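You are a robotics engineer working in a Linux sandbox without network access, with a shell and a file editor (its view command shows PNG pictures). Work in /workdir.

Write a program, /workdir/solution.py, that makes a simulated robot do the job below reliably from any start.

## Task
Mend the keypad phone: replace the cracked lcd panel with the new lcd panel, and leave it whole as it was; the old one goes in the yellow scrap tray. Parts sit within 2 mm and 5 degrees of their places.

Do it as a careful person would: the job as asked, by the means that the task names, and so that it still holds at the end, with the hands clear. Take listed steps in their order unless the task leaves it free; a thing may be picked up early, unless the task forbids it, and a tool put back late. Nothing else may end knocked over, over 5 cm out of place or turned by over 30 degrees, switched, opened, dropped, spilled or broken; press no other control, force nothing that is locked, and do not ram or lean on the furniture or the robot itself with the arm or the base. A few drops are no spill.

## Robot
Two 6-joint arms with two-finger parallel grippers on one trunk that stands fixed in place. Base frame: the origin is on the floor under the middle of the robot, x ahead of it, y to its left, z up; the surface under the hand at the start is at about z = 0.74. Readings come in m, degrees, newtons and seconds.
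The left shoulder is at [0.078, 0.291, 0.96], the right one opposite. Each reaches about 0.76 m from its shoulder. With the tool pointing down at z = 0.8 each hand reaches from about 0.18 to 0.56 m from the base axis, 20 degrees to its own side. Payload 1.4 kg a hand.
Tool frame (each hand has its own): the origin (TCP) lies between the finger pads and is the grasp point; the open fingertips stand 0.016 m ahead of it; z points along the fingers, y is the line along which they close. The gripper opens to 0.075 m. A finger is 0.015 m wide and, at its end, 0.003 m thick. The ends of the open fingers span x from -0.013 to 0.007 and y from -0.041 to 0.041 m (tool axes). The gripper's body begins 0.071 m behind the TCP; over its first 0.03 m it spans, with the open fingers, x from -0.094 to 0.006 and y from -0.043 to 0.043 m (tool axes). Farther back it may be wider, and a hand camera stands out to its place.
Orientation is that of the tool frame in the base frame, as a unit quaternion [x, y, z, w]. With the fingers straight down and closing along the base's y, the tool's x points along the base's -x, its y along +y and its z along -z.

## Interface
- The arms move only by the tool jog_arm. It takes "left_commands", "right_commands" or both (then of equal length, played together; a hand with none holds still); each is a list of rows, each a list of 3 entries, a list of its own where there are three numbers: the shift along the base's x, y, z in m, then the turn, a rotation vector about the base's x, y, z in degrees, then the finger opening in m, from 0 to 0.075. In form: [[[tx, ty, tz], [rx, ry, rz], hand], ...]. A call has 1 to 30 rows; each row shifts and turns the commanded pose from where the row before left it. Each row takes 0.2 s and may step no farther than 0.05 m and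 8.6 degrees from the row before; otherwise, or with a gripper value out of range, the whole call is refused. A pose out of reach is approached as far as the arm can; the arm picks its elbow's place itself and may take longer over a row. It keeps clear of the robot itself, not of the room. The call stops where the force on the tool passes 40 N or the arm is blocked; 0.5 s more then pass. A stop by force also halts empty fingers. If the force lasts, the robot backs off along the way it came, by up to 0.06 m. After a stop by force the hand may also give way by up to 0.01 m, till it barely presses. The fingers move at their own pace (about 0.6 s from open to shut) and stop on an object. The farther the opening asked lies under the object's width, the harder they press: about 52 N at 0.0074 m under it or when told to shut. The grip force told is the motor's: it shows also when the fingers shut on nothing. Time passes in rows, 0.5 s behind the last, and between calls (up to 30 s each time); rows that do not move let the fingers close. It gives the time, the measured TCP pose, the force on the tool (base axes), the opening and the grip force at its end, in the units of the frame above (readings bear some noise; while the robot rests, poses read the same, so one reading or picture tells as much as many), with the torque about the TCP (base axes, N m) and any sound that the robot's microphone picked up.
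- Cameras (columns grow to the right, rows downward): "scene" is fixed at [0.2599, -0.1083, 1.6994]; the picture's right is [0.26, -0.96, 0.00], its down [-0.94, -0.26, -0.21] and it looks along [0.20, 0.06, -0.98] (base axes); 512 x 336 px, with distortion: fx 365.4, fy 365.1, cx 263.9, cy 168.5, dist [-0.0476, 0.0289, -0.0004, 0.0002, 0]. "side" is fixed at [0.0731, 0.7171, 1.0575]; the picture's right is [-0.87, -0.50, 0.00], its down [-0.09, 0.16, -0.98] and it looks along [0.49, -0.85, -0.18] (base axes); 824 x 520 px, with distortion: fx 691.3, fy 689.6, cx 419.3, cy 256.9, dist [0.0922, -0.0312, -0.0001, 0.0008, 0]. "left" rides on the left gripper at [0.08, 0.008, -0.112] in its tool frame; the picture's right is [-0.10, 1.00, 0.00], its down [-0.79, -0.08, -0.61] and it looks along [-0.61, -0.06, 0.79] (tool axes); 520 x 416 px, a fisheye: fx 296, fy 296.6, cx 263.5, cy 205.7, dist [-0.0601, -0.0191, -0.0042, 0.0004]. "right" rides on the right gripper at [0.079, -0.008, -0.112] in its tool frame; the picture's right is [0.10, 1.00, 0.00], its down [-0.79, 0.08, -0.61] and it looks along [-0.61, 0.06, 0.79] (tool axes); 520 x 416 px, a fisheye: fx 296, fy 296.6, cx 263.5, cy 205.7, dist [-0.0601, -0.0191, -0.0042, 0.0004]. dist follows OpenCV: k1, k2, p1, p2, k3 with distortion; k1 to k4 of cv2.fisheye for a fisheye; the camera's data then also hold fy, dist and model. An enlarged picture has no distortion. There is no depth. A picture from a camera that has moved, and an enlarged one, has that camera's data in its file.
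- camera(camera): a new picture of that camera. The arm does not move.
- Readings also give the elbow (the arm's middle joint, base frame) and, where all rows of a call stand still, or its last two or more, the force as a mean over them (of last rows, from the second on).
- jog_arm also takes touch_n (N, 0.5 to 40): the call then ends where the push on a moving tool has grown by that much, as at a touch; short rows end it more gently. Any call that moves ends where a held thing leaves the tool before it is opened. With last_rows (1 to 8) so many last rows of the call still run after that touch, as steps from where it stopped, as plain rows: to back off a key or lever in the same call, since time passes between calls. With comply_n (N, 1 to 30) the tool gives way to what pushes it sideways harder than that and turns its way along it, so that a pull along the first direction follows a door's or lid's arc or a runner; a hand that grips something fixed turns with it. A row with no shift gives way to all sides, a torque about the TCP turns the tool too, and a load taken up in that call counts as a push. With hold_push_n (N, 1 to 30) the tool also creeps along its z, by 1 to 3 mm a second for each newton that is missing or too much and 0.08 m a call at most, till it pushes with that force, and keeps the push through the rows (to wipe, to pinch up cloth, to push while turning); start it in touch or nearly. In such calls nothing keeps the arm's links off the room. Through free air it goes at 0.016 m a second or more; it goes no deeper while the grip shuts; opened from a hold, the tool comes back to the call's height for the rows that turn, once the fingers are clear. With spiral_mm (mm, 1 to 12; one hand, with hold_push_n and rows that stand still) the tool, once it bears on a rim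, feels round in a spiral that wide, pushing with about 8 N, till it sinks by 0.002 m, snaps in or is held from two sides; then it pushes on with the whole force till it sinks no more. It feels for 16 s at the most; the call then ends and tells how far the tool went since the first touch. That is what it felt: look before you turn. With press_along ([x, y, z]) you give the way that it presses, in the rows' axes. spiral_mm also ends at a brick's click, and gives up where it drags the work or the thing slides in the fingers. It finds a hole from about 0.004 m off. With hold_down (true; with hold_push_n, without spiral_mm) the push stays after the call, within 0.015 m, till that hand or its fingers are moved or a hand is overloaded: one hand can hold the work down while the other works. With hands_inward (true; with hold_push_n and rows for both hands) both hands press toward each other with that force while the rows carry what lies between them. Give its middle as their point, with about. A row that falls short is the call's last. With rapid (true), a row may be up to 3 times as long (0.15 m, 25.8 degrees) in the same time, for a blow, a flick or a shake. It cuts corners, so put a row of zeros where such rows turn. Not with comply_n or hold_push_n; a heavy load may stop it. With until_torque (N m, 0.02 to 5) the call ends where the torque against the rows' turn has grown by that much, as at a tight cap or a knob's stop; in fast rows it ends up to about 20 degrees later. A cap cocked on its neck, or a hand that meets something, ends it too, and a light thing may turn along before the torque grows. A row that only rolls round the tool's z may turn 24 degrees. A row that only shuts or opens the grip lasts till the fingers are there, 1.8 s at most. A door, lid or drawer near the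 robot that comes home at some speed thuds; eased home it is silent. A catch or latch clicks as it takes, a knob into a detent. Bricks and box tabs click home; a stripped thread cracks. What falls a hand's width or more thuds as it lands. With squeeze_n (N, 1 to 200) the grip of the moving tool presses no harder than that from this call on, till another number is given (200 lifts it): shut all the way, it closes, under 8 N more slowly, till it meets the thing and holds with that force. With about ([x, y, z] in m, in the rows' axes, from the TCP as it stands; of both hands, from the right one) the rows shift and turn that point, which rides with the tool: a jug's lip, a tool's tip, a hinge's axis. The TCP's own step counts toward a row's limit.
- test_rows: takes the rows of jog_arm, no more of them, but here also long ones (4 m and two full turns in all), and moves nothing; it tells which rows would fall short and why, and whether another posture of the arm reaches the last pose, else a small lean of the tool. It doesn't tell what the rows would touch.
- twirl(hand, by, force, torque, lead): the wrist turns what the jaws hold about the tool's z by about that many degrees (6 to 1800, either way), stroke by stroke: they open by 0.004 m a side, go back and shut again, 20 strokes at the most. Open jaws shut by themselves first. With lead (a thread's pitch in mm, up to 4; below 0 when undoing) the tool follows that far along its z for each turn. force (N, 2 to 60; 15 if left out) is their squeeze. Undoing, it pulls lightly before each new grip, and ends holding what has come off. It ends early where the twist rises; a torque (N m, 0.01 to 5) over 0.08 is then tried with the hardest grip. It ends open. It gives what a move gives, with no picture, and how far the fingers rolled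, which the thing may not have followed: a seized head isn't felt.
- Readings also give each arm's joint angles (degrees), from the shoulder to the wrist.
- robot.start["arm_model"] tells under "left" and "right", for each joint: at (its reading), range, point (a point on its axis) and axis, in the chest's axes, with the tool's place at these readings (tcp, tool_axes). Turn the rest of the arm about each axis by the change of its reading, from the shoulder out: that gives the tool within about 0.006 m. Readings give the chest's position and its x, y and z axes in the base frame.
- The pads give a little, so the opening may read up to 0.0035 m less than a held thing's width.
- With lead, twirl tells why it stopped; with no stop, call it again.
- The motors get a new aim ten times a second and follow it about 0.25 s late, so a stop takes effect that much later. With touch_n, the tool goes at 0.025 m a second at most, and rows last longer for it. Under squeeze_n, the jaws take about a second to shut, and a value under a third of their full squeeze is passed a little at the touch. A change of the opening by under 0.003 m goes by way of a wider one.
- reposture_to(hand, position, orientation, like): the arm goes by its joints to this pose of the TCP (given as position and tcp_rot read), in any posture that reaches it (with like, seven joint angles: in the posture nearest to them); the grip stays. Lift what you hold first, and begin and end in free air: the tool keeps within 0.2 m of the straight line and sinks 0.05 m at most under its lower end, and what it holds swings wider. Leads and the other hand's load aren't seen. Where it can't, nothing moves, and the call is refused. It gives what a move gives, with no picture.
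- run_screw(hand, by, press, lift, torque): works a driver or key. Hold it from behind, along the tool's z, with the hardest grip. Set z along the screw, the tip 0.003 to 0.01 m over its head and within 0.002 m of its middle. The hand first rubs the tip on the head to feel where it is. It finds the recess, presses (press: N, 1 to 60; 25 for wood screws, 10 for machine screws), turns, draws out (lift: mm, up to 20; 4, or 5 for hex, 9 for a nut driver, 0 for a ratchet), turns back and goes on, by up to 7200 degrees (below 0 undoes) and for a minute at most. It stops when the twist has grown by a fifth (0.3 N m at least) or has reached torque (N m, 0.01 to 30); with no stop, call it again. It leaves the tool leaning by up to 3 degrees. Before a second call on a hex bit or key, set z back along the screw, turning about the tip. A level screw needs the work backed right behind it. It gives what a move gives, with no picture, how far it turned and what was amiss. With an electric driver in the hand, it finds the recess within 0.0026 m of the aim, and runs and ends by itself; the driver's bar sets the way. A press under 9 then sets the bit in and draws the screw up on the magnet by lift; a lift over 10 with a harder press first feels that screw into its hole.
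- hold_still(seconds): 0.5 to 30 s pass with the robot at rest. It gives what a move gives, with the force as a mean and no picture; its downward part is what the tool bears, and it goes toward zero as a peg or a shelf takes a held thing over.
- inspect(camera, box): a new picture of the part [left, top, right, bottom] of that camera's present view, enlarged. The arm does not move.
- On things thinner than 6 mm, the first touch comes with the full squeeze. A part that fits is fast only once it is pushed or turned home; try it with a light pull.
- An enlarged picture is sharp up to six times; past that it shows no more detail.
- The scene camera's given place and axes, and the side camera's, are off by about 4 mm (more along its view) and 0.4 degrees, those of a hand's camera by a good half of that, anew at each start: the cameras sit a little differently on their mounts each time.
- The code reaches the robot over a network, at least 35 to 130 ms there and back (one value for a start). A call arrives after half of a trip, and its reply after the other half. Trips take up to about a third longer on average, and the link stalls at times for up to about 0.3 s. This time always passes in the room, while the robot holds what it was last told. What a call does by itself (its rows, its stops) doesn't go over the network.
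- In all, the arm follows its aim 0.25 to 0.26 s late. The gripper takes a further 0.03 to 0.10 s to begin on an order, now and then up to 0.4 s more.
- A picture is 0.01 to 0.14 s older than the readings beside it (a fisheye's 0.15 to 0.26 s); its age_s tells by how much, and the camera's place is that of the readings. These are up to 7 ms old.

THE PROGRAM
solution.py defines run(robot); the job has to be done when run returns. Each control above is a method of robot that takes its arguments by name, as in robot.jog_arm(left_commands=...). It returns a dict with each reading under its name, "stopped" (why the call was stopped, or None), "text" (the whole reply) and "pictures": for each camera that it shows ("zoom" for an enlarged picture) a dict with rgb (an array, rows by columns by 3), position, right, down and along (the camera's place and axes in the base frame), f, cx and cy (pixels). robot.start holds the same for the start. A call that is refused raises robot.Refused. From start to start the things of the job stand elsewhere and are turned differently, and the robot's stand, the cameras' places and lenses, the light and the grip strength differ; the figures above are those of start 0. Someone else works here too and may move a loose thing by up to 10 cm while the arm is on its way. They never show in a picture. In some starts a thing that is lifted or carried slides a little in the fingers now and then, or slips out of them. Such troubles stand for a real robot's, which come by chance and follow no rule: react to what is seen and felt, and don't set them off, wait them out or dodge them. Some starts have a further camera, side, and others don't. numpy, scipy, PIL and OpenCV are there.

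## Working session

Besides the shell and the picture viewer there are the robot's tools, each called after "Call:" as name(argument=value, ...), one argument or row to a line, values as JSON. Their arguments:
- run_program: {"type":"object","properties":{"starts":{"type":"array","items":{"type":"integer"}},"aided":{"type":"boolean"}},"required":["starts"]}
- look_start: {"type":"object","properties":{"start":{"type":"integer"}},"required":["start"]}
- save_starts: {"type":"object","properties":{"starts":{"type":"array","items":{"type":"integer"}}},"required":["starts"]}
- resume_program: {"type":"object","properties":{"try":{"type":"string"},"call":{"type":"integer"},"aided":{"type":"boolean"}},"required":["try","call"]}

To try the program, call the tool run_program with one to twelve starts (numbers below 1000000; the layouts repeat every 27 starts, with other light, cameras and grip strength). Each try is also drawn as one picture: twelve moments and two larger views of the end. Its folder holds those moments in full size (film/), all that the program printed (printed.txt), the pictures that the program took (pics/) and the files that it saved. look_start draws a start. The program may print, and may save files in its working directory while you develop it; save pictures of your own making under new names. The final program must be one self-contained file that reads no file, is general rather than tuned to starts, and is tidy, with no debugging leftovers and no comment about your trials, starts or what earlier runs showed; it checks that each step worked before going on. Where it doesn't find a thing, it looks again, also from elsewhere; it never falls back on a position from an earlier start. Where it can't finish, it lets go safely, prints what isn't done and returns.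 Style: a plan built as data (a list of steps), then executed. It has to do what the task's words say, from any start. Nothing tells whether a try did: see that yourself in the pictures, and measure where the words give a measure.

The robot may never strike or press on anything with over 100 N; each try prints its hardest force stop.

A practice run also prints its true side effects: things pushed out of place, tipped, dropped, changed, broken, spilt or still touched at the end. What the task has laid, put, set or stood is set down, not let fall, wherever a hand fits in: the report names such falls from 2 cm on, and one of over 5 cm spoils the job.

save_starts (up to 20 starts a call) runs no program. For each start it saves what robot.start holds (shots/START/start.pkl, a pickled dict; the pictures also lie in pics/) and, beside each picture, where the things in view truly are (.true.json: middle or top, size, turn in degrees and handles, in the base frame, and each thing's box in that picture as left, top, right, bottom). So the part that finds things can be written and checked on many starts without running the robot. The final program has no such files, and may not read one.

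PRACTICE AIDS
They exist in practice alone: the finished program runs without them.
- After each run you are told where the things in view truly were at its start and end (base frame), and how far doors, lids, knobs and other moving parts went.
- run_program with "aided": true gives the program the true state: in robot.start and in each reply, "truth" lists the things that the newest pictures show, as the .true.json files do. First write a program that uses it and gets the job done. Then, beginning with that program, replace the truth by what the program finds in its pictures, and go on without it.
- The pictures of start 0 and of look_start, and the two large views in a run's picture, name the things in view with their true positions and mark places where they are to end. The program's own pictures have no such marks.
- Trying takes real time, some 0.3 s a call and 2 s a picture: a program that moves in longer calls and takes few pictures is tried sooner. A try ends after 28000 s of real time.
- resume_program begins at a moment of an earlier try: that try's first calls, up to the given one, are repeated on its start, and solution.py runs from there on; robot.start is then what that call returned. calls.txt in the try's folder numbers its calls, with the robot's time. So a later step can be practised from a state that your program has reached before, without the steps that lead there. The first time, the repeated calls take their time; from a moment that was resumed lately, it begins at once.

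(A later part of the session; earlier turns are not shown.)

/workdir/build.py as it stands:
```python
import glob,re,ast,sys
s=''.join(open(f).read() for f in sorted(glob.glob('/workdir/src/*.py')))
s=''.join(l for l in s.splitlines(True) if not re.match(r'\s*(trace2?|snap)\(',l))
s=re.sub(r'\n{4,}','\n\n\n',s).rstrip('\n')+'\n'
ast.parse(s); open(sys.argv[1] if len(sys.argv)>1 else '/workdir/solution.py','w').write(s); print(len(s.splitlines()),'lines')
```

```bash
cd /workdir && python3 build.py && python3 dev/lint.py; wc -l solution.py; sed -n 1,420p solution.py
```

```text
1686 lines
unused run
longest line 159
1686 solution.py
"""Replaces the cracked lcd panel of a keypad phone that lies face down in a holder.

The cover, the rear housing and the board are laid aside, the panels are exchanged and the parts go back in.
Things are found by colour and then measured by fitting their outlines to the pictures of the hands' cameras;
the holder, which is bolted down, serves to correct the arms' readings. PLAN, at the end, lists the steps.
"""
import itertools
import time
from dataclasses import dataclass, replace

import cv2
import numpy as np
from scipy.ndimage import gaussian_filter1d
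from scipy.spatial.transform import Rotation

cv2.setNumThreads(1)


# ---------------------------------------------------------------- geometry (mm, 4 x 4 poses)

def turn(vector):
    """Rotation matrix of a rotation vector in degrees."""
    return cv2.Rodrigues(np.radians(np.asarray(vector, float)))[0]


def turn_of(matrix):
    return np.degrees(Rotation.from_matrix(matrix[:3, :3]).as_rotvec())


def frame(place=(0, 0, 0), axes=None):
    pose = np.eye(4)
    pose[:3, 3] = place
    if axes is not None:
        pose[:3, :3] = axes
    return pose


def shift(x=0.0, y=0.0, z=0.0):
    return frame((x, y, z))


def spin(x=0.0, y=0.0, z=0.0):
    return frame(axes=turn((x, y, z)))


def nudged(step):
    return frame(step[:3], turn(step[3:]))


def inverse(pose):
    return frame(-pose[:3, :3].T @ pose[:3, 3], pose[:3, :3].T)


def carry(pose, points):
    return np.asarray(points, float) @ pose[:3, :3].T + pose[:3, 3]


def gap(goal, pose):
    """The shift and the turn, in the outer axes, that lead from pose to goal."""
    return np.r_[goal[:3, 3] - pose[:3, 3], turn_of(goal[:3, :3] @ pose[:3, :3].T)]


def moved(pose, step):
    return frame(pose[:3, 3] + step[:3], turn(step[3:]) @ pose[:3, :3])


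def heading(pose):
    return np.degrees(np.arctan2(pose[1, 0], pose[0, 0]))


def tilt(pose):
    return np.degrees(np.arccos(np.clip(pose[2, 2], -1, 1)))


def level(pose):
    return frame(pose[:3, 3], turn((0, 0, heading(pose))))


def squared(axes):
    u, _, v = np.linalg.svd(np.array(axes, float))
    return u @ v


def pointing(place, azimuth, lean):
    """Fingers down, the tool's x toward azimuth, the fingertips tipped that way by lean."""
    return frame(place, turn((0, 0, azimuth)) @ np.diag([1.0, -1, -1]) @ turn((0, lean, 0)))


def corners(low, high):
    return np.array(list(itertools.product(*zip(low, high))), float)


# ---------------------------------------------------------------- pictures

class Picture:
    def __init__(self, data, pose=None):
        self.rgb = np.asarray(data["rgb"], np.float32)
        self.size = np.array(self.rgb.shape[1::-1])
        self.focal = np.array([data["f"], data.get("fy", data["f"])])
        self.centre = np.array([data["cx"], data["cy"]])
        self.lens, self.dist = data.get("model"), data.get("dist")
        axes = squared(np.array([data["right"], data["down"], data["along"]]).T)
        self.pose = frame(np.array(data["position"]) * 1000, axes) if pose is None else pose

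    def pixels(self, seen):
        """Pixels of points given in the camera's frame."""
        flat = seen[:, :2] / np.maximum(seen[:, 2:], 1e-3)
        if self.lens == "fisheye":
            radius = np.hypot(seen[:, 0], seen[:, 1]) + 1e-9
            angle = np.arctan2(radius, seen[:, 2])
            bent = angle * np.polyval([*self.dist[::-1], 1], angle ** 2)
            flat = seen[:, :2] * (bent / radius)[:, None]
        elif self.lens:
            k1, k2, _, _, k3 = self.dist
            flat = flat * np.polyval([k3, k2, k1, 1], np.minimum((flat ** 2).sum(1), 1.5))[:, None]
        return flat * self.focal + self.centre

    def project(self, points):
        return self.pixels(carry(inverse(self.pose), points))

    def holds(self, pixels, margin=3):
        return ((pixels > margin) & (pixels < self.size - 1 - margin)).all(1)

    def sample(self, pixels):
        pixels = pixels.astype(np.float32)
        return cv2.remap(self.rgb, pixels[..., 0], pixels[..., 1], cv2.INTER_LINEAR, borderMode=cv2.BORDER_REPLICATE)

    def box_round(self, points, margin, least=0):
        pixels = self.project(points)
        margin = max(margin, (least - np.ptp(pixels, axis=0).max()) / 2)
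        low = np.clip(pixels.min(0) - margin, 0, self.size - 30)
        high = np.clip(pixels.max(0) + margin, low + 30, self.size)
        return [int(v) for v in (*low, *high)]


class Outline:
    """Points on a thing's edges, each with the edge's direction and its outward side."""

    def __init__(self, points, along, outward, slack):
        self.points, self.along, self.outward = (np.array(v, float) for v in (points, along, outward))
        self.slack = np.broadcast_to(slack, len(self.points))

    def __add__(self, other):
        return Outline(*(np.concatenate([a, b]) for a, b in zip(vars(self).values(), vars(other).values())))

    def at(self, pose):
        axes = pose[:3, :3].T
        return Outline(carry(pose, self.points), self.along @ axes, self.outward @ axes, self.slack)


def flat_outline(points, outward, z, slack):
    outward = np.c_[np.array(outward, float), np.zeros(len(points))]
    return Outline(np.c_[np.array(points, float), np.full(len(points), z)], np.cross((0, 0, 1), outward), outward, slack)


def rectangle(xs, ys, z, radius=0.0, pitch=4.0, sides="nsew", slack=0.1):
    """The rim of a level face. slack tells how far the wall under it may face the camera."""
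    points, outward = [], []
    inset = max(radius, 0.7)
    for side, normal, edge, span in (("s", (0, -1), ys[0], xs), ("n", (0, 1), ys[1], xs),
                                     ("w", (-1, 0), xs[0], ys), ("e", (1, 0), xs[1], ys)):
        if side in sides:
            count = max(2, round((span[1] - span[0] - 2 * inset) / pitch))
            for t in np.linspace(span[0] + inset, span[1] - inset, 2 * count + 1)[1::2]:
                points.append((t, edge) if side in "ns" else (edge, t))
                outward.append(normal)
    for i, j in itertools.product((0, 1), repeat=2):
        if radius > 2 and "we"[i] in sides and "sn"[j] in sides:
            sign = np.array([2 * i - 1, 2 * j - 1])
            for angle in np.radians((15, 45, 75)):
                normal = sign * (np.cos(angle), np.sin(angle))
                points.append((xs[i], ys[j]) + radius * (normal - sign))
                outward.append(normal)
    return flat_outline(points, outward, z, slack)


def foot(xs, ys, z, radius=0.0, pitch=4.0):
    """The lower rim of upright walls, which shows only where they face the camera."""
    rim = rectangle(xs, ys, z, radius, pitch)
    return Outline(rim.points, rim.along, -rim.outward, -0.1)


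def ellipse(x, y, z, a, b, count=12):
    angles = np.arange(count) * 2 * np.pi / count
    round_ = np.c_[np.cos(angles), np.sin(angles)]
    normals = round_ / (a, b)
    return flat_outline((x, y) + round_ * (a, b), normals / np.linalg.norm(normals, axis=1)[:, None], z, 1.0)


def circle(x, y, z, radius, count=12):
    return ellipse(x, y, z, radius, radius, count)


def screened(eye, points, blocks):
    """Which points lie behind one of the blocks (pose, low corner, high corner) as seen from eye."""
    hidden = np.zeros(len(points), bool)
    for pose, low, high in blocks:
        start = carry(inverse(pose), points)
        way = carry(inverse(pose), eye) - start + 1e-9
        near, far = (low - start) / way, (high - start) / way
        enter, leave = np.minimum(near, far).max(1), np.maximum(near, far).min(1)
        hidden |= (enter < leave) & (enter > 0.002) & (enter < 1)
    return hidden


def find_edges(picture, pixels, normals, reach):
    """How far along each normal the likeliest colour edge lies, and how strong it is."""
    steps = np.arange(-reach - 2, reach + 2.01, 0.25)
    line = pixels[:, None] + normals[:, None] * steps[None, :, None]
    across = normals[:, None, ::-1] * (-1.5, 1.5)
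    profile = sum(picture.sample(line + k * across) for k in (-1, 0, 1)) / 3
    slope = 4 * np.linalg.norm(gaussian_filter1d(profile, 2.5, axis=1, order=1), axis=2)
    peak = np.zeros(slope.shape, bool)
    peak[:, 8:-8] = (slope[:, 8:-8] >= slope[:, 7:-9]) & (slope[:, 8:-8] > slope[:, 9:-7])
    best = np.clip((peak * np.sqrt(slope) * np.exp(-0.5 * (steps / reach) ** 2)).argmax(1), 1, len(steps) - 2)
    rows = np.arange(len(pixels))
    before, at, after = (slope[rows, best + k] for k in (-1, 0, 1))
    between = np.clip(0.5 * (before - after) / np.minimum(before - 2 * at + after, -1e-6), -1, 1)
    return steps[best] + 0.25 * between, at * peak[rows, best]


class Shape:
    """An outline and the boxes (low corner, high corner) of the same thing that can hide parts of it."""

    def __init__(self, outline, boxes=()):
        self.outline, self.boxes = outline, list(boxes)

    def __add__(self, other):
        return Shape(self.outline + other.outline, self.boxes + other.boxes)

    def behind(self, others):
        return Shape(self.outline, self.boxes + [box for other in others for box in other.boxes])

    def at(self, pose):
        """The shape after a shift."""
        return Shape(self.outline.at(pose), [carry(pose, box) for box in self.boxes])

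    def blocks(self, pose):
        return [(pose, low, high) for low, high in self.boxes]

    def seen(self, picture, pose, blocks):
        """The outline's points that show in the picture, their pixels and the edges' normals there."""
        placed, eye = self.outline.at(pose), picture.pose[:3, 3]
        sight = eye - placed.points
        facing = (sight * placed.outward).sum(1) / np.linalg.norm(sight, axis=1)
        pixels = picture.project(placed.points)
        shown = (facing < placed.slack) & picture.holds(pixels) & ~screened(eye, placed.points, [*blocks, *self.blocks(pose)])
        tangents = picture.project(placed.points + 0.05 * placed.along) - pixels
        normals = tangents[:, ::-1] * (1, -1) / (np.linalg.norm(tangents, axis=1)[:, None] + 1e-9)
        return self.outline.points[shown], pixels[shown], normals[shown]


@dataclass
class Fit:
    """A pose, and the share and count of outline points that lie on edges there."""
    pose: np.ndarray
    share: float = 0.0
    count: int = 0


LOOSE = (30, 30, 30, 15, 15, 15)


def track(picture, shape, pose, reaches=(12, 8, 5, 3, 2, 2), blocks=(), doubt=LOOSE, prior=None):
    """Fits a shape to the picture's edges, starting from pose. doubt is how far it may be from prior."""
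    prior = pose if prior is None else prior
    view = inverse(picture.pose)
    firmness = 0.5 / np.array(doubt, float)
    for reach in reaches:
        points, pixels, normals = shape.seen(picture, pose, blocks)
        if len(points) < 8:
            return Fit(pose)
        offsets, strength = find_edges(picture, pixels, normals, reach)
        edges = pixels + normals * offsets[:, None]

        def misfit(trial):
            return ((picture.pixels(carry(view @ trial, points)) - edges) * normals).sum(1)

        errors = misfit(pose)
        slopes = np.array([(misfit(pose @ nudged(0.01 * axis)) - errors) / 0.01 for axis in np.eye(6)]).T
        away = inverse(prior) @ pose
        away = np.r_[away[:3, 3], turn_of(away)]
        step = np.zeros(6)
        for scale in np.geomspace(reach, max(0.3, reach / 6), 6):
            weights = (strength > 3) / (1 + ((errors + slopes @ step) / scale) ** 2)
            normal = slopes.T @ (slopes * weights[:, None]) + np.diag(firmness ** 2)
            step = -np.linalg.solve(normal, slopes.T @ (weights * errors) + firmness ** 2 * away)
        pose = pose @ nudged(step)
    good = (np.abs(misfit(pose)) < 0.7) & (strength > 3)
    return Fit(pose, good.mean(), good.sum())


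def edge_field(picture, blur):
    """For each pixel, the cosine and sine of twice the edge normal's angle, scaled by how clear the edge is."""
    image = cv2.GaussianBlur(picture.rgb, (0, 0), 1.0)
    gx, gy = (cv2.Sobel(image, -1, *order, scale=1 / 8) for order in ((1, 0), (0, 1)))
    xx, yy, xy = ((a * b).sum(2) for a, b in ((gx, gx), (gy, gy), (gx, gy)))
    return cv2.GaussianBlur(np.dstack([xx - yy, 2 * xy]) / (xx + yy + 25)[..., None], (0, 0), blur)


def sweep(picture, shape, poses, span, blocks=(), keep=4):
    """The level shifts of the poses, up to span, that lay the outline best on the picture's edges."""
    scale = picture.focal[0] / np.linalg.norm(poses[0][:3, 3] - picture.pose[:3, 3])
    pitch = max(3 / scale, span / 20)
    field = edge_field(picture, 0.7 * pitch * scale)
    steps = np.arange(-round(span / pitch), round(span / pitch) + 1) * pitch
    shifts = np.array([(x, y, 0) for x in steps for y in steps])
    found = []
    for pose in poses:
        points, _, normals = shape.seen(picture, pose, blocks)
        if len(points) < 8:
            continue
        pixels = picture.project((carry(pose, points) + shifts[:, None]).reshape(-1, 3)).reshape(len(shifts), -1, 2)
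        values = cv2.remap(field, *np.moveaxis(pixels.astype(np.float32), 2, 0), cv2.INTER_LINEAR)
        doubled = np.c_[normals[:, 0] ** 2 - normals[:, 1] ** 2, 2 * normals[:, 0] * normals[:, 1]]
        scores = (values * doubled).sum(2).mean(1).reshape(len(steps), -1).astype(np.float32)
        peaks = np.flatnonzero(scores >= cv2.dilate(scores, np.ones((3, 3))))
        found += [(scores.flat[peak], shift(*shifts[peak]) @ pose) for peak in peaks]
    return [pose for _, pose in sorted(found, key=lambda item: -item[0])[:keep]]


def about(pose, turns=(0,), lifts=(0,)):
    return [shift(z=lift) @ pose @ spin(z=angle) for angle in turns for lift in lifts]


def locate(picture, shape, guesses, span, blocks=(), doubt=LOOSE, keep=4, enough=0.85):
    """The best fit of a shape within span of one of the guessed poses."""
    best = Fit(guesses[0])
    for guess, reaches in itertools.product(sweep(picture, shape, guesses, span, blocks, keep), ((5, 3), (12, 8, 5, 3))):
        fit = track(picture, shape, guess, reaches + (3, 2, 2), blocks, doubt)
        if fit.count > best.count:
            best = fit
        if best.share > enough:
            break
    return best


def refit(picture, shape, pose, blocks, doubt, span):
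    """The fit of a shape that should be very near pose, but may have slid within span."""
    fit = max((track(picture, shape, pose, reaches + (3, 3, 2, 2), blocks, doubt) for reaches in ((5,), (12, 8, 5))), key=lambda each: each.share)
    if fit.share > 0.8:
        return fit
    wide = locate(picture, shape, about(pose, (0, -5, 5), (0, -3)), span, blocks, 4 * np.array(doubt), keep=6)
    return wide if wide.share > fit.share + 0.12 else fit


# ---------------------------------------------------------------- shapes (mm)
# The holder's frame stands on the bench under the middle of the phone: x across it, y toward the keypad end.

HOLDER = Shape(rectangle((-33.55, 33.55), (-87.55, 87.55), 8, 5.8, 5, slack=0.5)
               + rectangle((-13, 13), (-70, -58), 25.9, pitch=2.5, sides="swe")
               + rectangle((-13, 13), (58, 70), 25.9, pitch=2.5, sides="nwe")
               + circle(-25, -78, 9.8, 4) + circle(25, -78, 9.8, 4) + circle(-25, 78, 9.8, 4) + circle(25, 78, 9.8, 4),
               [((-24.3, -57.3, 23), (24.3, 57.3, 26.5)), ((-12.8, -69.8, 9), (12.8, 69.8, 25.5)), ((-7, -88, 12), (7, -70, 28)),
                ((-33, -87, 0), (33, 87, 7.5))])
OPEN_FRONT = Shape(rectangle((-17.97, 17.97), (4.16, 46.16), 27.95, slack=0.2) + rectangle((-24, 24), (-57, 57), 26.4, 7.3, slack=0.05))

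# A loose thing's frame lies in the middle of its underside.
COVER_SHAPE = Shape(rectangle((-24, 24), (-57, 57), 5.55, 7.3) + circle(0, -18.78, 5.55, 4.7, 16)
                    + rectangle((-7, 7), (-42.9, -32.65), 5.55, pitch=1.8, sides="ns", slack=1)
                    + rectangle((-17, 17), (-56.5, 0), 5.55, sides="s", slack=1), [((-24, -57, 0), (24, 57, 5.4))])
BATTERY = rectangle((-17.05, 17.05), (-1.9, 46.2), 11, pitch=3, slack=1)
LOUDSPEAKER = ellipse(0, -38, 5.2, 8.05, 5.55, 20)
CAMERA_MODULE = circle(0, -19, 7, 3, 16) + rectangle((-4.2, 4.2), (-23.2, -14.8), 5.4, pitch=1.5, slack=0.3)
HOUSING_SHAPE = Shape(rectangle((-24, 24), (-57, 57), 7.2, 7.3) + rectangle((-21.7, 21.7), (-55, -7.4), 11.2, 5.2, sides="nwe")
                      + circle(0, -18.95, 11.2, 2.96) + BATTERY + rectangle((-18.7, 18.7), (46.3, 55.3), 10.1, pitch=3, sides="n"),
                      [((-23.8, -56.8, 0), (23.8, 56.8, 7)), ((-21.5, -54.8, 6), (21.5, -7.7, 10.9)), ((-16.8, -8, 6), (16.8, 54, 10))])
BOARD_SHAPE = Shape(rectangle((-21.2, 21.2), (-54.4, 54.4), 1, 4.5, slack=0.3)
                    + rectangle((-14.05, 11.9), (-4.7, 10.15), 2, pitch=2.5, slack=0.3)
                    + rectangle((-17.05, 16.8), (14.3, 44.1), 2, pitch=3, slack=0.3) + LOUDSPEAKER,
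                    [((-21.2, -54.4, -0.2), (21.2, 54.4, 0.8)), ((-9.5, -45, 0), (9.5, -31, 4.9)), ((-3.8, -22.8, 0), (3.8, -15.2, 5.1))])
PANEL_SHAPE = Shape(rectangle((-17.52, 17.52), (-23, 23), 3.1, pitch=2.5) + foot((-17.5, 17.5), (-23, 23), 0, pitch=4)
                    + rectangle((-17.52, 17.52), (-23, 23), 3.1, pitch=4, sides="s", slack=1)
                    + rectangle((-10, 10), (11, 23), 3.2, pitch=2, sides="swe", slack=1), [((-17.5, -23, 0), (17.5, 23, 3))])
GREEN_DOT = Shape(circle(0, -10.57, 3.2, 6, 28))
TRAY_SHAPE = Shape(rectangle((-45, 45), (-55, 55), 24, 10, 50) + rectangle((-45, 45), (-55, 55), 0, 10, 50),
                   [((-45, -55, 0), (45, 55, 4)), ((-45, -55, 0), (-38, 55, 24)), ((38, -55, 0), (45, 55, 24)),
                    ((-45, -55, 0), (45, -48, 24)), ((-45, 48, 0), (45, 55, 24))])

# A finger's outline as its hand's camera sees it: (tool x, distance outside the opening, tool z), from the tool's end.
FINGER_LINES = (((4.0, 0.18, 0), (-3.0, 0.18, 0), 4), ((-7.7, 0.18, -3.25), (-16.7, 0.15, -13.5), 8),
                ((6.35, 3.15, -3.15), (6.25, 7.2, -26), 10), ((6.4, 8.7, -30.9), (6.5, 12.9, -41.1), 8),
                ((6.1, 1.2, -0.2), (6.1, 2.0, -0.2), 3))
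TCP_TO_TIP = shift(z=16)


def finger_shape(opening):
    points, along = [], []
    for side, (start, end, count) in itertools.product((-1, 1), FINGER_LINES):
        start, end = (np.array([x, side * (opening / 2 + out), z]) for x, out, z in (start, end))
        points += list(np.linspace(start, end, count))
        along += [(end - start) / np.linalg.norm(end - start)] * count
    return Shape(Outline(points, along, np.zeros((len(points), 3)), 1.0))


def finger_hull(shut, opening):
    """Points on the fingers' skin while they close from opening to shut."""
    return np.array([(x, side * y, z) for z, back, thick in ((0, -3, 2), (-4, -8, 3), (-13, -17, 5), (-26, -27, 7), (-41, -42, 13))
                     for x in np.linspace(back, 6, 6) for y in np.linspace(shut / 2 + 3, opening / 2 + thick, 4) for side in (-1, 1)])


def hand_blocks(tip, opening):
    """Boxes round the fingers and the gripper's body."""
    blocks = [(tip, (-110, -60, -130), (9, 60, -72))]
    for side, (back, thick, low, high) in itertools.product(
            (-1, 1), ((-12, 5, -7, 1), (-21, 7, -17, -7), (-33, 10, -30, -17), (-55, 16, -45, -30), (-95, 26, -75, -45))):
        ys = sorted((side * (opening / 2 - 0.7), side * (opening / 2 + thick)))
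        blocks.append((tip, (back, ys[0], low), (7.5, ys[1], high)))
    return blocks


# ---------------------------------------------------------------- the arms

class Trouble(Exception):
    """A step did not work."""


JOINTS = [0, 1, 3, 4, 5, 6]
SHOULDER, ELBOW, WRIST, ROLL = np.eye(6)[[1, 2, 3, 5]]
STIFFNESS = np.array([1400, 1400, 1400, 175, 175, 175])
```

```bash
cd /workdir && sed -n 420,900p solution.py
```

```text
STIFFNESS = np.array([1400, 1400, 1400, 175, 175, 175])
LAG = np.array([0.45, 1.5, 0.7, 0.9, 0.8, 0.7])
KICK = np.array([0.9, 2.7, 1.4, 1.5, 1.4, 1.0])
PULSE_GAIN = np.array([0.5, 1.0, 0.8, 0.6, 0.5, 0.5])
PULSE_SCATTER = np.array([0.04, 0.25, 0.3, 0.12, 0.06, 0.06])
COMFORT = np.array([[-140, -60, 33, -70, 30, -116], [165, 110, 146, 81, 150, 116]])
FULL_STRETCH = 22  # the elbow's reading
# The readings are truest with the arm straight ahead. How far they are likely off: six joints (degrees), then a shift (mm).
STRAIGHT_AHEAD = np.array([0, 45, 75, 60, 90, 0])
LIKELY_ERRORS = np.array([0.6, 0.6, 0.9, 4, 1.7, 1.6, 5, 5, 1.5])


class Arm:
    """One arm. Poses are those of the point between the fingertips, corrected by what the camera has shown."""

    def __init__(self, robot, side):
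        self.robot, self.side = robot, side
        start = robot.start
        model = start["arm_model"][side]
        chest = frame(np.array(start["chest position"]) * 1000, np.array(start["chest axes"]).T)
        self.home = np.array(model["at"])[JOINTS]
        self.limits = np.array(model["range"])[JOINTS]
        self.pivots = carry(chest, np.array(model["point"])[JOINTS] * 1000)
        axes = np.array(model["axis"])[JOINTS] @ chest[:3, :3].T
        self.axes = axes / np.linalg.norm(axes, axis=1)[:, None]
        self.shoulder = self.pivots[0]
        self.home_tip = chest @ frame(np.array(model["tcp"]) * 1000, squared(np.array(model["tool_axes"]).T)) @ TCP_TO_TIP
        self.lens = Picture(start["pictures"][side])
        self.mount = inverse(self.home_tip) @ self.lens.pose
        self.assume(np.zeros(9))
        self.lag, self.kick, self.bias = LAG.copy(), KICK.copy(), np.zeros(6)
        self.heard, self.stopped = "", False
        self.read(start)
        self.aim, self.commanded = self.joints, self.tcp(self.joints)
        self.opening = self.width

    def forward(self, joints):
        """The tip's pose and its change with each joint."""
        pose, pivots, axes = np.eye(4), [], []
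        for pivot, axis, angle in zip(self.pivots, self.axes, joints - self.home):
            pivots.append(carry(pose, pivot))
            axes.append(pose[:3, :3] @ axis)
            rotation = turn(axis * angle)
            pose = pose @ frame(pivot - rotation @ pivot, rotation)
        pose = pose @ self.home_tip
        return pose, np.vstack([np.radians(np.cross(axes, pose[:3, 3] - np.array(pivots))).T, np.array(axes).T])

    def assume(self, errors):
        self.errors = errors
        self.drift = shift(*errors[6:] + (self.forward(STRAIGHT_AHEAD)[0] - self.forward(STRAIGHT_AHEAD + errors[:6])[0])[:3, 3])

    def actual(self, joints):
        """As forward, with the readings' errors allowed for."""
        pose, slopes = self.forward(joints + self.errors[:6])
        return self.drift @ pose, slopes

    def solve(self, goal, joints):
        """The joint readings near the given ones that bring the tip to goal, and by how many mm they miss it."""
        weights = np.array([1, 1, 1, 5, 5, 5])
        for _ in range(20):
            pose, slopes = self.actual(joints)
            error = gap(goal, pose) * weights
            if np.abs(error).max() < 0.02:
                break
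            slopes = slopes * weights[:, None]
            step = np.linalg.solve(slopes.T @ slopes + 0.02 * np.eye(6), slopes.T @ error)
            if step[2] < (left := FULL_STRETCH - joints[2]):  # the other joints do what they can
                step = ELBOW * left + np.linalg.solve(slopes.T @ slopes + np.diag(0.02 + 1e6 * ELBOW), slopes.T @ (error - slopes[:, 2] * left))
            joints = joints + step * min(1, 25 / np.abs(step).max())
        return joints, np.linalg.norm(error)

    def bearing(self, place):
        return np.degrees(np.arctan2(place[1] - self.shoulder[1], place[0] - self.shoulder[0]))

    def posture(self, goal):
        """The joint readings for a pose, and how many degrees they stay inside the range where the arm works well."""
        swing = self.bearing(goal[:3, 3]) - self.bearing(self.home_tip[:3, 3])
        twist = heading(goal) - heading(self.home_tip) - swing
        roll = (self.home[5] + twist * np.sign(self.axes[5, 2]) + 180) % 360 - 180
        joints, miss = self.solve(goal, np.array([self.home[0] + swing * np.sign(self.axes[0, 2]), 45, 75, 65, 90, roll]))
        return joints, min((joints - COMFORT[0]).min(), (COMFORT[1] - joints).min()) - 10 * miss

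    def raised(self, pose, z):
        """The pose at height z or over, drawn toward the shoulder where the arm would be stretched."""
        pose = shift(z=max(0, z - pose[2, 3])) @ pose
        inward = shift(*turn((0, 0, self.bearing(pose[:3, 3]))) @ (-6, 0, 0))
        for _ in range(20):
            if self.posture(pose)[0][2] > 28:
                break
            pose = inward @ pose
        return pose

    def read(self, reply):
        side = self.side
        coarse = np.array(reply[side + "_joint angles"])[JOINTS]
        tip = frame(np.array(reply[side + "_position"]) * 1000,
                    Rotation.from_quat(reply[side + "_tcp_rot"]).as_matrix()) @ TCP_TO_TIP
        pose, slopes = self.forward(coarse)
        weights = np.array([10, 10, 10, 17, 17, 17])
        system = np.vstack([slopes * weights[:, None], 35 * np.eye(6)])
        self.joints = coarse + np.linalg.lstsq(system, np.r_[gap(tip, pose) * weights, np.zeros(6)], rcond=None)[0]
        self.width = reply[side + "_gripper_width"] * 1000
        self.heard += reply.get("heard", "")
        self.reply, self.moved = reply, True

    @property
    def tip(self):
        return self.actual(self.joints)[0]

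    def is_really_at(self, tip):
        """Takes the likeliest errors that explain where the tip is."""
        for _ in range(3):
            pose, slopes = self.actual(self.joints)
            slopes[:3] -= self.forward(STRAIGHT_AHEAD + self.errors[:6])[1][:3]
            slopes = np.c_[slopes, np.eye(6, 3)]
            self.assume(LIKELY_ERRORS * (np.linalg.pinv(slopes * LIKELY_ERRORS) @ (gap(tip, pose) + slopes @ self.errors)))

    def look(self, points=None, margin=12):
        """A picture from the hand's camera, enlarged round the points."""
        self.lens.pose = self.tip @ self.mount
        time.sleep(0.25 * self.moved)
        self.moved = False
        if points is None:
            return Picture(self.robot.camera(camera=self.side)["pictures"][self.side], self.lens.pose)
        reply = self.robot.inspect(camera=self.side, box=self.lens.box_round(points, margin, 190))
        return Picture(reply["pictures"]["zoom"], self.lens.pose)

    def blocks(self):
        return hand_blocks(self.tip, self.width)

    def tcp(self, joints):
        return self.forward(joints)[0] @ inverse(TCP_TO_TIP)

    def play(self, aims, **options):
        """Sends joint aims as rows, one each. The robot takes rows to 0.1 mm and 0.01 degrees; the next row makes up the rest."""
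        aims = np.clip(aims, self.limits[:, 0] + 0.3, self.limits[:, 1] - 0.3)
        for first in range(0, len(aims), 30):
            rows, pose = [], self.commanded
            for aim in aims[first:first + 30]:
                step = gap(self.tcp(aim), pose)
                step = np.r_[step[:3].round(1), step[3:].round(2)]
                rows.append([(step[:3] / 1000).tolist(), step[3:].tolist(), float(np.clip(self.opening, 0, 75)) / 1000])
                pose = moved(pose, step)
            self.read(self.robot.jog_arm(**{self.side + "_commands": rows}, rapid=True, **options))
            self.aim, self.commanded = aim, pose
            if stopped := self.reply["stopped"] or next((text for name, text in self.reply.items() if "out of reach" in name), None):
                self.stopped = True
                raise Trouble(f"the {self.side} arm was stopped: {stopped}")

    @property
    def rest(self):
        """The aims at which the joints stay where they are."""
        return self.joints + self.bias

    def burden(self, joints):
        """The joints' friction as a share of the usual; the shoulder's grows as the arm reaches out."""
        return 1 - SHOULDER * (self.forward(joints)[1][2, 1] + 7) / 10

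    @property
    def sinking(self):
        """How far the aims must lie ahead of rest for the shoulder to begin to lower the hand."""
        return SHOULDER * self.lag * self.burden(self.joints)

    def grip(self, opening, **options):
        """Moves the fingers till they reach that opening or stop on something."""
        self.opening = opening
        before = np.inf
        for _ in range(5):
            self.play([self.aim], **options)
            if abs(self.width - opening) < 0.9 or abs(self.width - before) < 0.3:
                return
            before = self.width

    def way(self, start, begin, goal, pace):
        """The poses and joint readings on a swing from start (at the readings begin) to goal, with an even change of height."""
        end, span = self.posture(goal)[0], goal[:3, 3] - start[:3, 3]
        count = int(max(np.linalg.norm(span) / pace, np.abs(end - begin).max() / 9)) + 1
        for part in np.arange(1, count + 1) / count:
            guess = begin + part * (end - begin)
            pose = self.actual(guess)[0]
            pose[2, 3] = start[2, 3] + part * span[2]
            yield pose, self.solve(pose, guess)[0]

    def go(self, *goals, pace=25.0):
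        """Swings through the goals; the joints' friction is allowed for on the way."""
        path = [self.joints]
        for start, goal in zip((self.tip, *goals), goals):
            path += [joints for _, joints in self.way(start, path[-1], goal, pace)]
        slack, slacks = np.zeros(6), []
        for step in np.diff(path, axis=0):
            slack = np.clip(slack + 4 * step / self.lag, -1, 1)
            slacks.append(slack)
        aims = np.array(path) + self.bias + self.lag * [slacks[0], *slacks] * [self.burden(joints) for joints in path]
        self.play([*aims, aims[-1], path[-1] + self.bias])
        ahead = np.clip(path[-1] - self.joints, -1, 1) * (np.abs(slack) == 1)
        self.bias = np.clip(self.bias + 0.2 * ahead, -LAG, LAG)
        self.lag = np.clip(self.lag + 0.2 * slack * ahead, 0.3 * LAG, 2 * LAG)

    def rise(self, height, pace=4.0):
        goal = self.raised(self.tip, self.tip[2, 3] + height)
        for _ in range(3):
            self.go(goal, pace=pace)
            if self.tip[2, 3] > goal[2, 3] - 0.35 * height:
                return

    def strain(self, force):
        """How far the joints' aims must lie ahead of them for the tip to push with that force (N)."""
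        return np.degrees(self.forward(self.joints)[1][:3].T @ np.array(force, float)) / STIFFNESS

    def lowering(self, joints):
        """The shoulder's turn that lowers the tip by a millimetre."""
        return SHOULDER / -self.forward(joints)[1][2, 1]

    def fall(self, tip):
        """How the tip moves, in its own axes, for each mm by which the shoulder lowers it."""
        radius = np.hypot(*(tip[:3, 3] - self.shoulder)[:2]) - np.hypot(*(self.pivots[1] - self.shoulder)[:2])
        return turn((0, 0, self.bearing(tip[:3, 3]))) @ ((tip[2, 3] - self.pivots[1, 2]) / radius, 0, -1) @ tip[:3, :3]

    def over(self, goal, height):
        """The pose from which the shoulder alone lowers the tip by height onto goal."""
        joints = self.solve(goal, self.joints)[0]
        return self.actual(joints - height * self.lowering(joints))[0]

    def land(self, drop, force=3.0, beyond=8):
        """Lowers the hand by the shoulder alone till it bears on something about drop mm below."""
        rest, per_mm = self.rest, self.lowering(self.joints)
        push = SHOULDER * self.strain((0, 0, -force))
        begin = sinking = self.sinking
        for depth in drop + np.arange(0, beyond + 1, 4):
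            end = sinking + push + depth * per_mm
            self.play([*(rest + np.linspace(begin, end, int((end - begin)[1] / 0.35) + 2)), rest + end])
            if (self.aim - self.rest - sinking - push / 2)[1] > 0:
                return
            begin = end
        raise Trouble(f"the {self.side} hand found nothing to bear on")

    def bear(self, pushes):
        """With the hand in touch, plays rows of (force along x, y, z in N, roll in degrees), and eases off."""
        rest = self.rest + self.sinking
        self.play([*(rest + self.strain(push[:3]) + ROLL * push[3] for push in pushes), rest, rest - self.sinking / 2])

    def ease(self):
        self.bear(())

    def regain(self):
        """After a stop, makes the commanded pose known again."""
        self.aim, self.commanded, self.stopped = self.joints, self.tcp(self.joints), False
        aim = self.rest - self.sinking / 2
        tcp = self.tcp(aim)
        try:
            self.read(self.robot.reposture_to(hand=self.side, position=(tcp[:3, 3] / 1000).tolist(), like=self.reply[self.side + "_joint angles"],
                                              orientation=Rotation.from_matrix(tcp[:3, :3]).as_quat().tolist()))
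            self.aim, self.commanded = aim, tcp
        except self.robot.Refused as refusal:
            print(refusal)

    def pulse(self, steps):
        """Moves stuck joints by small steps with a short push past their friction."""
        before, rest, signs = self.joints, self.rest, np.sign(steps)
        self.play([rest + signs * self.kick * self.burden(before) + steps / PULSE_GAIN, rest + steps])
        done = self.joints - before
        stuck = signs * done < 0.3 * np.abs(steps)
        short = (np.clip(0.5 * signs * (steps - done) / PULSE_GAIN, -0.4, 0.3) + 0.04 * KICK * stuck) * np.abs(signs)
        self.kick = np.clip(self.kick + 0.65 * short, 0.4 * KICK, 2 * KICK)
        crept = np.clip(0.3 * done, -0.2, 0.2) * (signs == 0) * (np.abs(done) > 0.15)
        self.bias = np.clip(self.bias + 0.35 * signs * short - crept, -LAG, LAG)

    def off(self, goal, point=(0, 0, 0)):
        """By how much a point that rides with the tip misses its goal, and its change with each joint, in the goal's axes."""
        pose, slopes = self.actual(self.joints)
        slopes[:3] += np.radians(np.cross(slopes[3:].T, pose[:3, :3] @ point)).T
        axes = np.kron(np.eye(2), goal[:3, :3].T)
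        return axes @ gap(goal @ shift(*point), pose @ shift(*point)), axes @ slopes

    def settle(self, goal, within, point=(0, 0, 0), tries=10):
        """Pulses as few joints as will do till the tip is at goal, within those bounds, or something is heard."""
        kick, bias, heard = self.kick, self.bias, self.heard
        for _ in range(tries):
            error, slopes = self.off(goal, point)
            error, slopes = error / within, slopes / np.array(within)[:, None]
            if np.abs(error).max() < 1 or self.heard != heard:
                return
            effect = (slopes ** 2).sum(0)
            plans = []
            for chosen, damping in itertools.product(np.array(list(itertools.product((False, True), repeat=6)))[1:], (1e-2, 2e-3, 3e-4)):
                used, steps = slopes[:, chosen], np.zeros(6)
                steps[chosen] = np.linalg.solve(used.T @ used + np.diag(damping * effect[chosen]), used.T @ error)
                rest = error - slopes @ steps
                scatter = effect @ (PULSE_SCATTER ** 2 * chosen + (0.2 * steps) ** 2)
                plans.append((max(np.abs(rest).max(), 0.8), rest @ rest + 0.3 * scatter, tuple(steps)))
            steps = np.array(min(plans)[2])
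            self.pulse(steps * min(1, 1.2 / np.abs(steps).max()))
        if (self.kick > 1.8 * KICK).any():  # something is in the way, so the pulses told nothing about friction
            self.kick, self.bias = (kick + KICK) / 2, bias / 2

    def find_fingers(self):
        """Corrects the camera's place on the hand from the outline of the fingers."""
        fingers, tip = finger_shape(self.width), self.tip
        picture = self.look(carry(tip, fingers.outline.points), 18)
        fit = locate(picture, fingers, about(tip, lifts=(0, -3, 3)), 8, doubt=(10, 10, 10, 0.1, 0.1, 0.1), keep=6, enough=0.9)
        if fit.share > 0.7:
            self.mount = inverse(fit.pose) @ picture.pose
        return fit.share > 0.7


# ---------------------------------------------------------------- the bench from above, by colour

BENCH_Z = 740.0
CELL = 2.0
GRID = np.stack(np.meshgrid(np.arange(160, 740, CELL), np.arange(-320, 440, CELL), [BENCH_Z], indexing="ij"), -1)[:, :, 0]
BENCH_RGB = np.array([0.28, 0.43, 0.60], np.float32)
# Hue (degrees), saturation and value ranges in a picture balanced on the bench's blue.
COLOURS = {"bench": ((190, 230), (0.3, 1), (0.25, 0.9)), "red": ((-25, 14), (0.35, 1), (0.2, 9)),
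           "orange": ((10, 40), (0.28, 1), (0.15, 9)), "yellow": ((32, 62), (0.45, 1), (0.2, 9)),
           "green": ((100, 175), (0.25, 1), (0.1, 9)), "pale": ((-180, 180), (0, 0.3), (0.3, 9)),
           "white": ((-180, 180), (0, 0.3), (0.6, 9)), "grey": ((-180, 180), (0, 0.35), (0, 0.6)),
           "dark": ((-180, 180), (0, 0.75), (0, 0.42))}


def colours_in(picture, rgb):
    """For each colour, which of these samples from the picture have it."""
    blue = picture.rgb[picture.rgb[..., 2] > 1.15 * picture.rgb[..., 0] + 15]
    gain = BENCH_RGB / np.median(blue, axis=0) if len(blue) > 500 else np.float32(1 / 255)
    hue, saturation, value = np.moveaxis(cv2.cvtColor(rgb * gain, cv2.COLOR_RGB2HSV), 2, 0)
    return {name: ((hue - h[0]) % 360 <= h[1] - h[0]) & (s[0] <= saturation) & (saturation <= s[1]) & (v[0] <= value) & (value <= v[1])
            for name, (h, s, v) in COLOURS.items()}


def colours_at(picture, points):
    return colours_in(picture, picture.sample(picture.project(points.reshape(-1, 3)).reshape(*points.shape[:2], 2)))


def cover_patch(picture, colour, points, pose, span):
    """The level pose near pose at which the hull of a thing's points covers its colour and no bench, and how well it does."""
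    colours = colours_in(picture, picture.rgb[::3, ::3])
    votes = colours[colour].astype(int) - colours["bench"]

    def covered(trial):
        hull = cv2.convexHull((picture.project(carry(trial, points)) * 16 / 3).astype(np.int32))
        return cv2.fillConvexPoly(np.zeros(votes.shape, np.uint8), hull, 1, shift=4) > 0

    for step in np.geomspace(span / 2, 0.5, 16):
        trials = [pose @ shift(x, y) @ spin(z=angle) for x, y, angle in itertools.product((0, -step, step), repeat=3)]
        pose = max(trials, key=lambda trial: votes[covered(trial)].sum())
    inside = covered(pose)
    return Fit(pose, votes[inside].sum() / max(colours[colour].sum(), 0.2 * inside.sum(), 1))


class TopView:
    """What pictures show on a level plane over the bench, cell by cell."""

    def __init__(self, pictures, height=0.0, blocks=()):
        self.known = np.zeros(GRID.shape[:2], bool)
        self.colours = {name: self.known for name in COLOURS}
        points = (GRID + (0, 0, height)).reshape(-1, 3)
        for picture in pictures:
            eye = picture.pose[:3, 3]
            steep = np.hypot(*(points - eye)[:, :2].T) < 1.8 * (eye[2] - points[:, 2])
            shown = steep & picture.holds(picture.project(points), 0)
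            shown[shown] = ~screened(eye, points[shown], blocks)
            fresh = shown.reshape(self.known.shape) & ~self.known
            self.colours = {name: self.colours[name] | (has & fresh)
                            for name, has in colours_at(picture, points.reshape(GRID.shape)).items()}
            self.known = self.known | fresh

    def spots(self, pattern, near=None, radius=0, keep=3):
        """The level poses, anywhere or near a pose, at which a pattern of (colours, half size, centre) patches fits best, with their scores."""
        reach = int(max(np.hypot(*np.add(half, np.abs(centre))) for _, half, centre in pattern) / CELL) + 1
        cells = np.stack(np.meshgrid(*2 * [np.arange(-reach, reach + 1) * CELL], indexing="ij"), -1)
        layers = [(np.any([self.colours[name] for name in names.split()], axis=0) + 0.4 * ~self.known).astype(np.float32)
                  for names, _, _ in pattern]
        angles, scores = np.arange(0, 360, 7.5), []
        for angle in angles:
            own, covered, score, total = cells @ turn((0, 0, angle))[:2, :2], False, 0.0, 0.0
            for layer, (_, half, centre) in zip(layers, pattern):
                inside = (np.abs(own - centre) <= half).all(2)
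                kernel, covered = (inside & ~covered).astype(np.float32), covered | inside
                weight = float(kernel.sum()) ** 0.3
                match = cv2.filter2D(layer, -1, kernel / kernel.sum(), borderType=cv2.BORDER_CONSTANT)
                score, total = score + weight * np.log(0.05 + 0.95 * match), total + weight
            scores.append(np.exp(score / total))
        best, turns = np.max(scores, axis=0), angles[np.argmax(scores, axis=0)]
        if near is not None:
            best = best * (np.linalg.norm(GRID[..., :2] - near[:2, 3], axis=2) < radius)
        peaks = np.flatnonzero(best >= cv2.dilate(best, np.ones((21, 21))))
        return [(best.flat[peak], frame(GRID.reshape(-1, 3)[peak], turn((0, 0, turns.flat[peak]))))
                for peak in peaks[np.argsort(-best.flat[peaks])[:keep]]]


def cells_of(points):
    return tuple(np.clip(np.round((points - GRID[0, 0])[:, :2] / CELL).astype(int), 0, np.subtract(GRID.shape[:2], 1)).T)


def under(points):
    """The cells under the hull of some points."""
    hull = cv2.convexHull(np.round((points - GRID[0, 0])[:, 1::-1] / CELL).astype(np.int32))
    return cv2.fillConvexPoly(np.zeros(GRID.shape[:2], np.uint8), hull, 1) > 0


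# ---------------------------------------------------------------- the things of the job

@dataclass(eq=False)
class Thing:
    name: str
    size: tuple
    pattern: list  # (colours, half size, centre) patches as seen from above; the earlier ones cover the later
    shape: Shape = None

    def corners(self, pose, margin=0):
        half = np.divide(self.size[:2], 2) + margin
        return carry(pose, corners((*-half, 0), (*half, self.size[2])))


def grip_pose(grip, height=0.0):
    """The tip's pose in a part's frame, with the fingers' lowest corner at that height."""
    azimuth, lean, along = (*grip, 0)[:3]
    return pointing((0, along, height + 5.5 * abs(np.sin(np.radians(lean)))), azimuth, lean)


@dataclass
class Hold:
    """How the fingers come to a part."""
    height: float  # of the fingertips over the part's underside
    spare: float  # opening beyond the part's width
    hover: float = 0.0  # from how high the fingertips are set on what lies beside the part, if they are
    snug: float = None  # a smaller spare for that, where it is a narrow ledge
    aside: float = 0.0  # how far off the part's middle they begin to close
    first: tuple = (0, 0, 0)  # where, from the hovering tip and in its axes, they stop first

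    def pose(self, grip):
        return grip_pose(grip, self.height) @ shift(y=self.aside)


@dataclass(eq=False)
class Part(Thing):
    seat: np.ndarray = None  # its place in the holder's frame
    tint: tuple = None  # colours, and the least share of its top that has them
    play: float = 1.3  # how far its corners may lie beside that place
    squeeze: float = 25.0
    give: float = 0.4  # how much less than its width the opening reads
    in_phone: Hold = None
    spare: float = 14.0  # the opening beyond its width where it lies on the bench
    grips: tuple = ()  # (azimuth, lean, y) of the hand in the part's frame that suit the phone, the best first
    loose_grips: tuple = ()  # further ones for moves that keep away from the phone
    lead: np.ndarray = None  # where, from its seat, it first touches the phone on its way in
    riders: tuple = ()  # (name, outline) of the small parts that lie loose on it
    pushes: tuple = ()  # (force along the holder's x, y, z in N, roll in degrees) that bring it home from there

    def width(self, grip):
        return self.size[1 if grip[0] % 180 == 0 else 0]

    @property
    def edge(self):
        """How high its sides are."""
        return self.shape.boxes[0][1][2]

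    def shows(self, picture, pose, blocks):
        """Whether its colour shows at that pose."""
        points = carry(pose, np.array(list(itertools.product(*2 * [np.linspace(-0.45, 0.45, 20)], [1]))) * (*self.size[:2], self.edge))
        colours = colours_at(picture, points[None])
        tinted = np.any([colours[name][0] for name in self.tint[0].split()], axis=0)
        shown = picture.holds(picture.project(points)) & ~screened(picture.pose[:3, 3], points, blocks)
        return tinted[shown].sum() > self.tint[1] * shown.sum()


def wiggle(down, side, roll, count=8):
    angles = np.arange(count) * 2 * np.pi / count
    return tuple((side * np.cos(angle), side * np.sin(angle), -down, roll * np.sin(2 * angle)) for angle in angles)


PRESS = tuple((0, 0, -down, 0) for down in (8, 13, 18, 18, 12, 6))
MIDDLE = (0, 0)
PHONE = Thing("phone", (68, 176, 34), [("dark pale", (3, 3), (0, -19)), ("red", (24, 57), MIDDLE),
                                      ("pale dark bench", (34, 88), MIDDLE), ("bench", (60, 110), MIDDLE)], HOLDER)
TRAY = Thing("scrap tray", (90, 110, 24), [("yellow orange pale", (30, 30), MIDDLE), ("yellow", (45, 55), MIDDLE), ("bench dark", (53, 63), MIDDLE)],
             TRAY_SHAPE)
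TRAY_FLOOR = 4.0
OVER_PHONE = ((270, 0), (270, 5), (270, 10), (270, 14))
ANY_WAY = ((270, 0), (90, 0), (270, -15), (90, -15))
OFF_CENTRE = ((270, 0, 28), (270, 0, -28), (90, 0, 28), (90, 0, -28))
COVER = Part("cover", (48, 114, 5.55), [("dark pale", (3, 3), (0, -19)), ("red", (24, 57), MIDDLE), ("bench dark", (40, 73), MIDDLE)], COVER_SHAPE,
```

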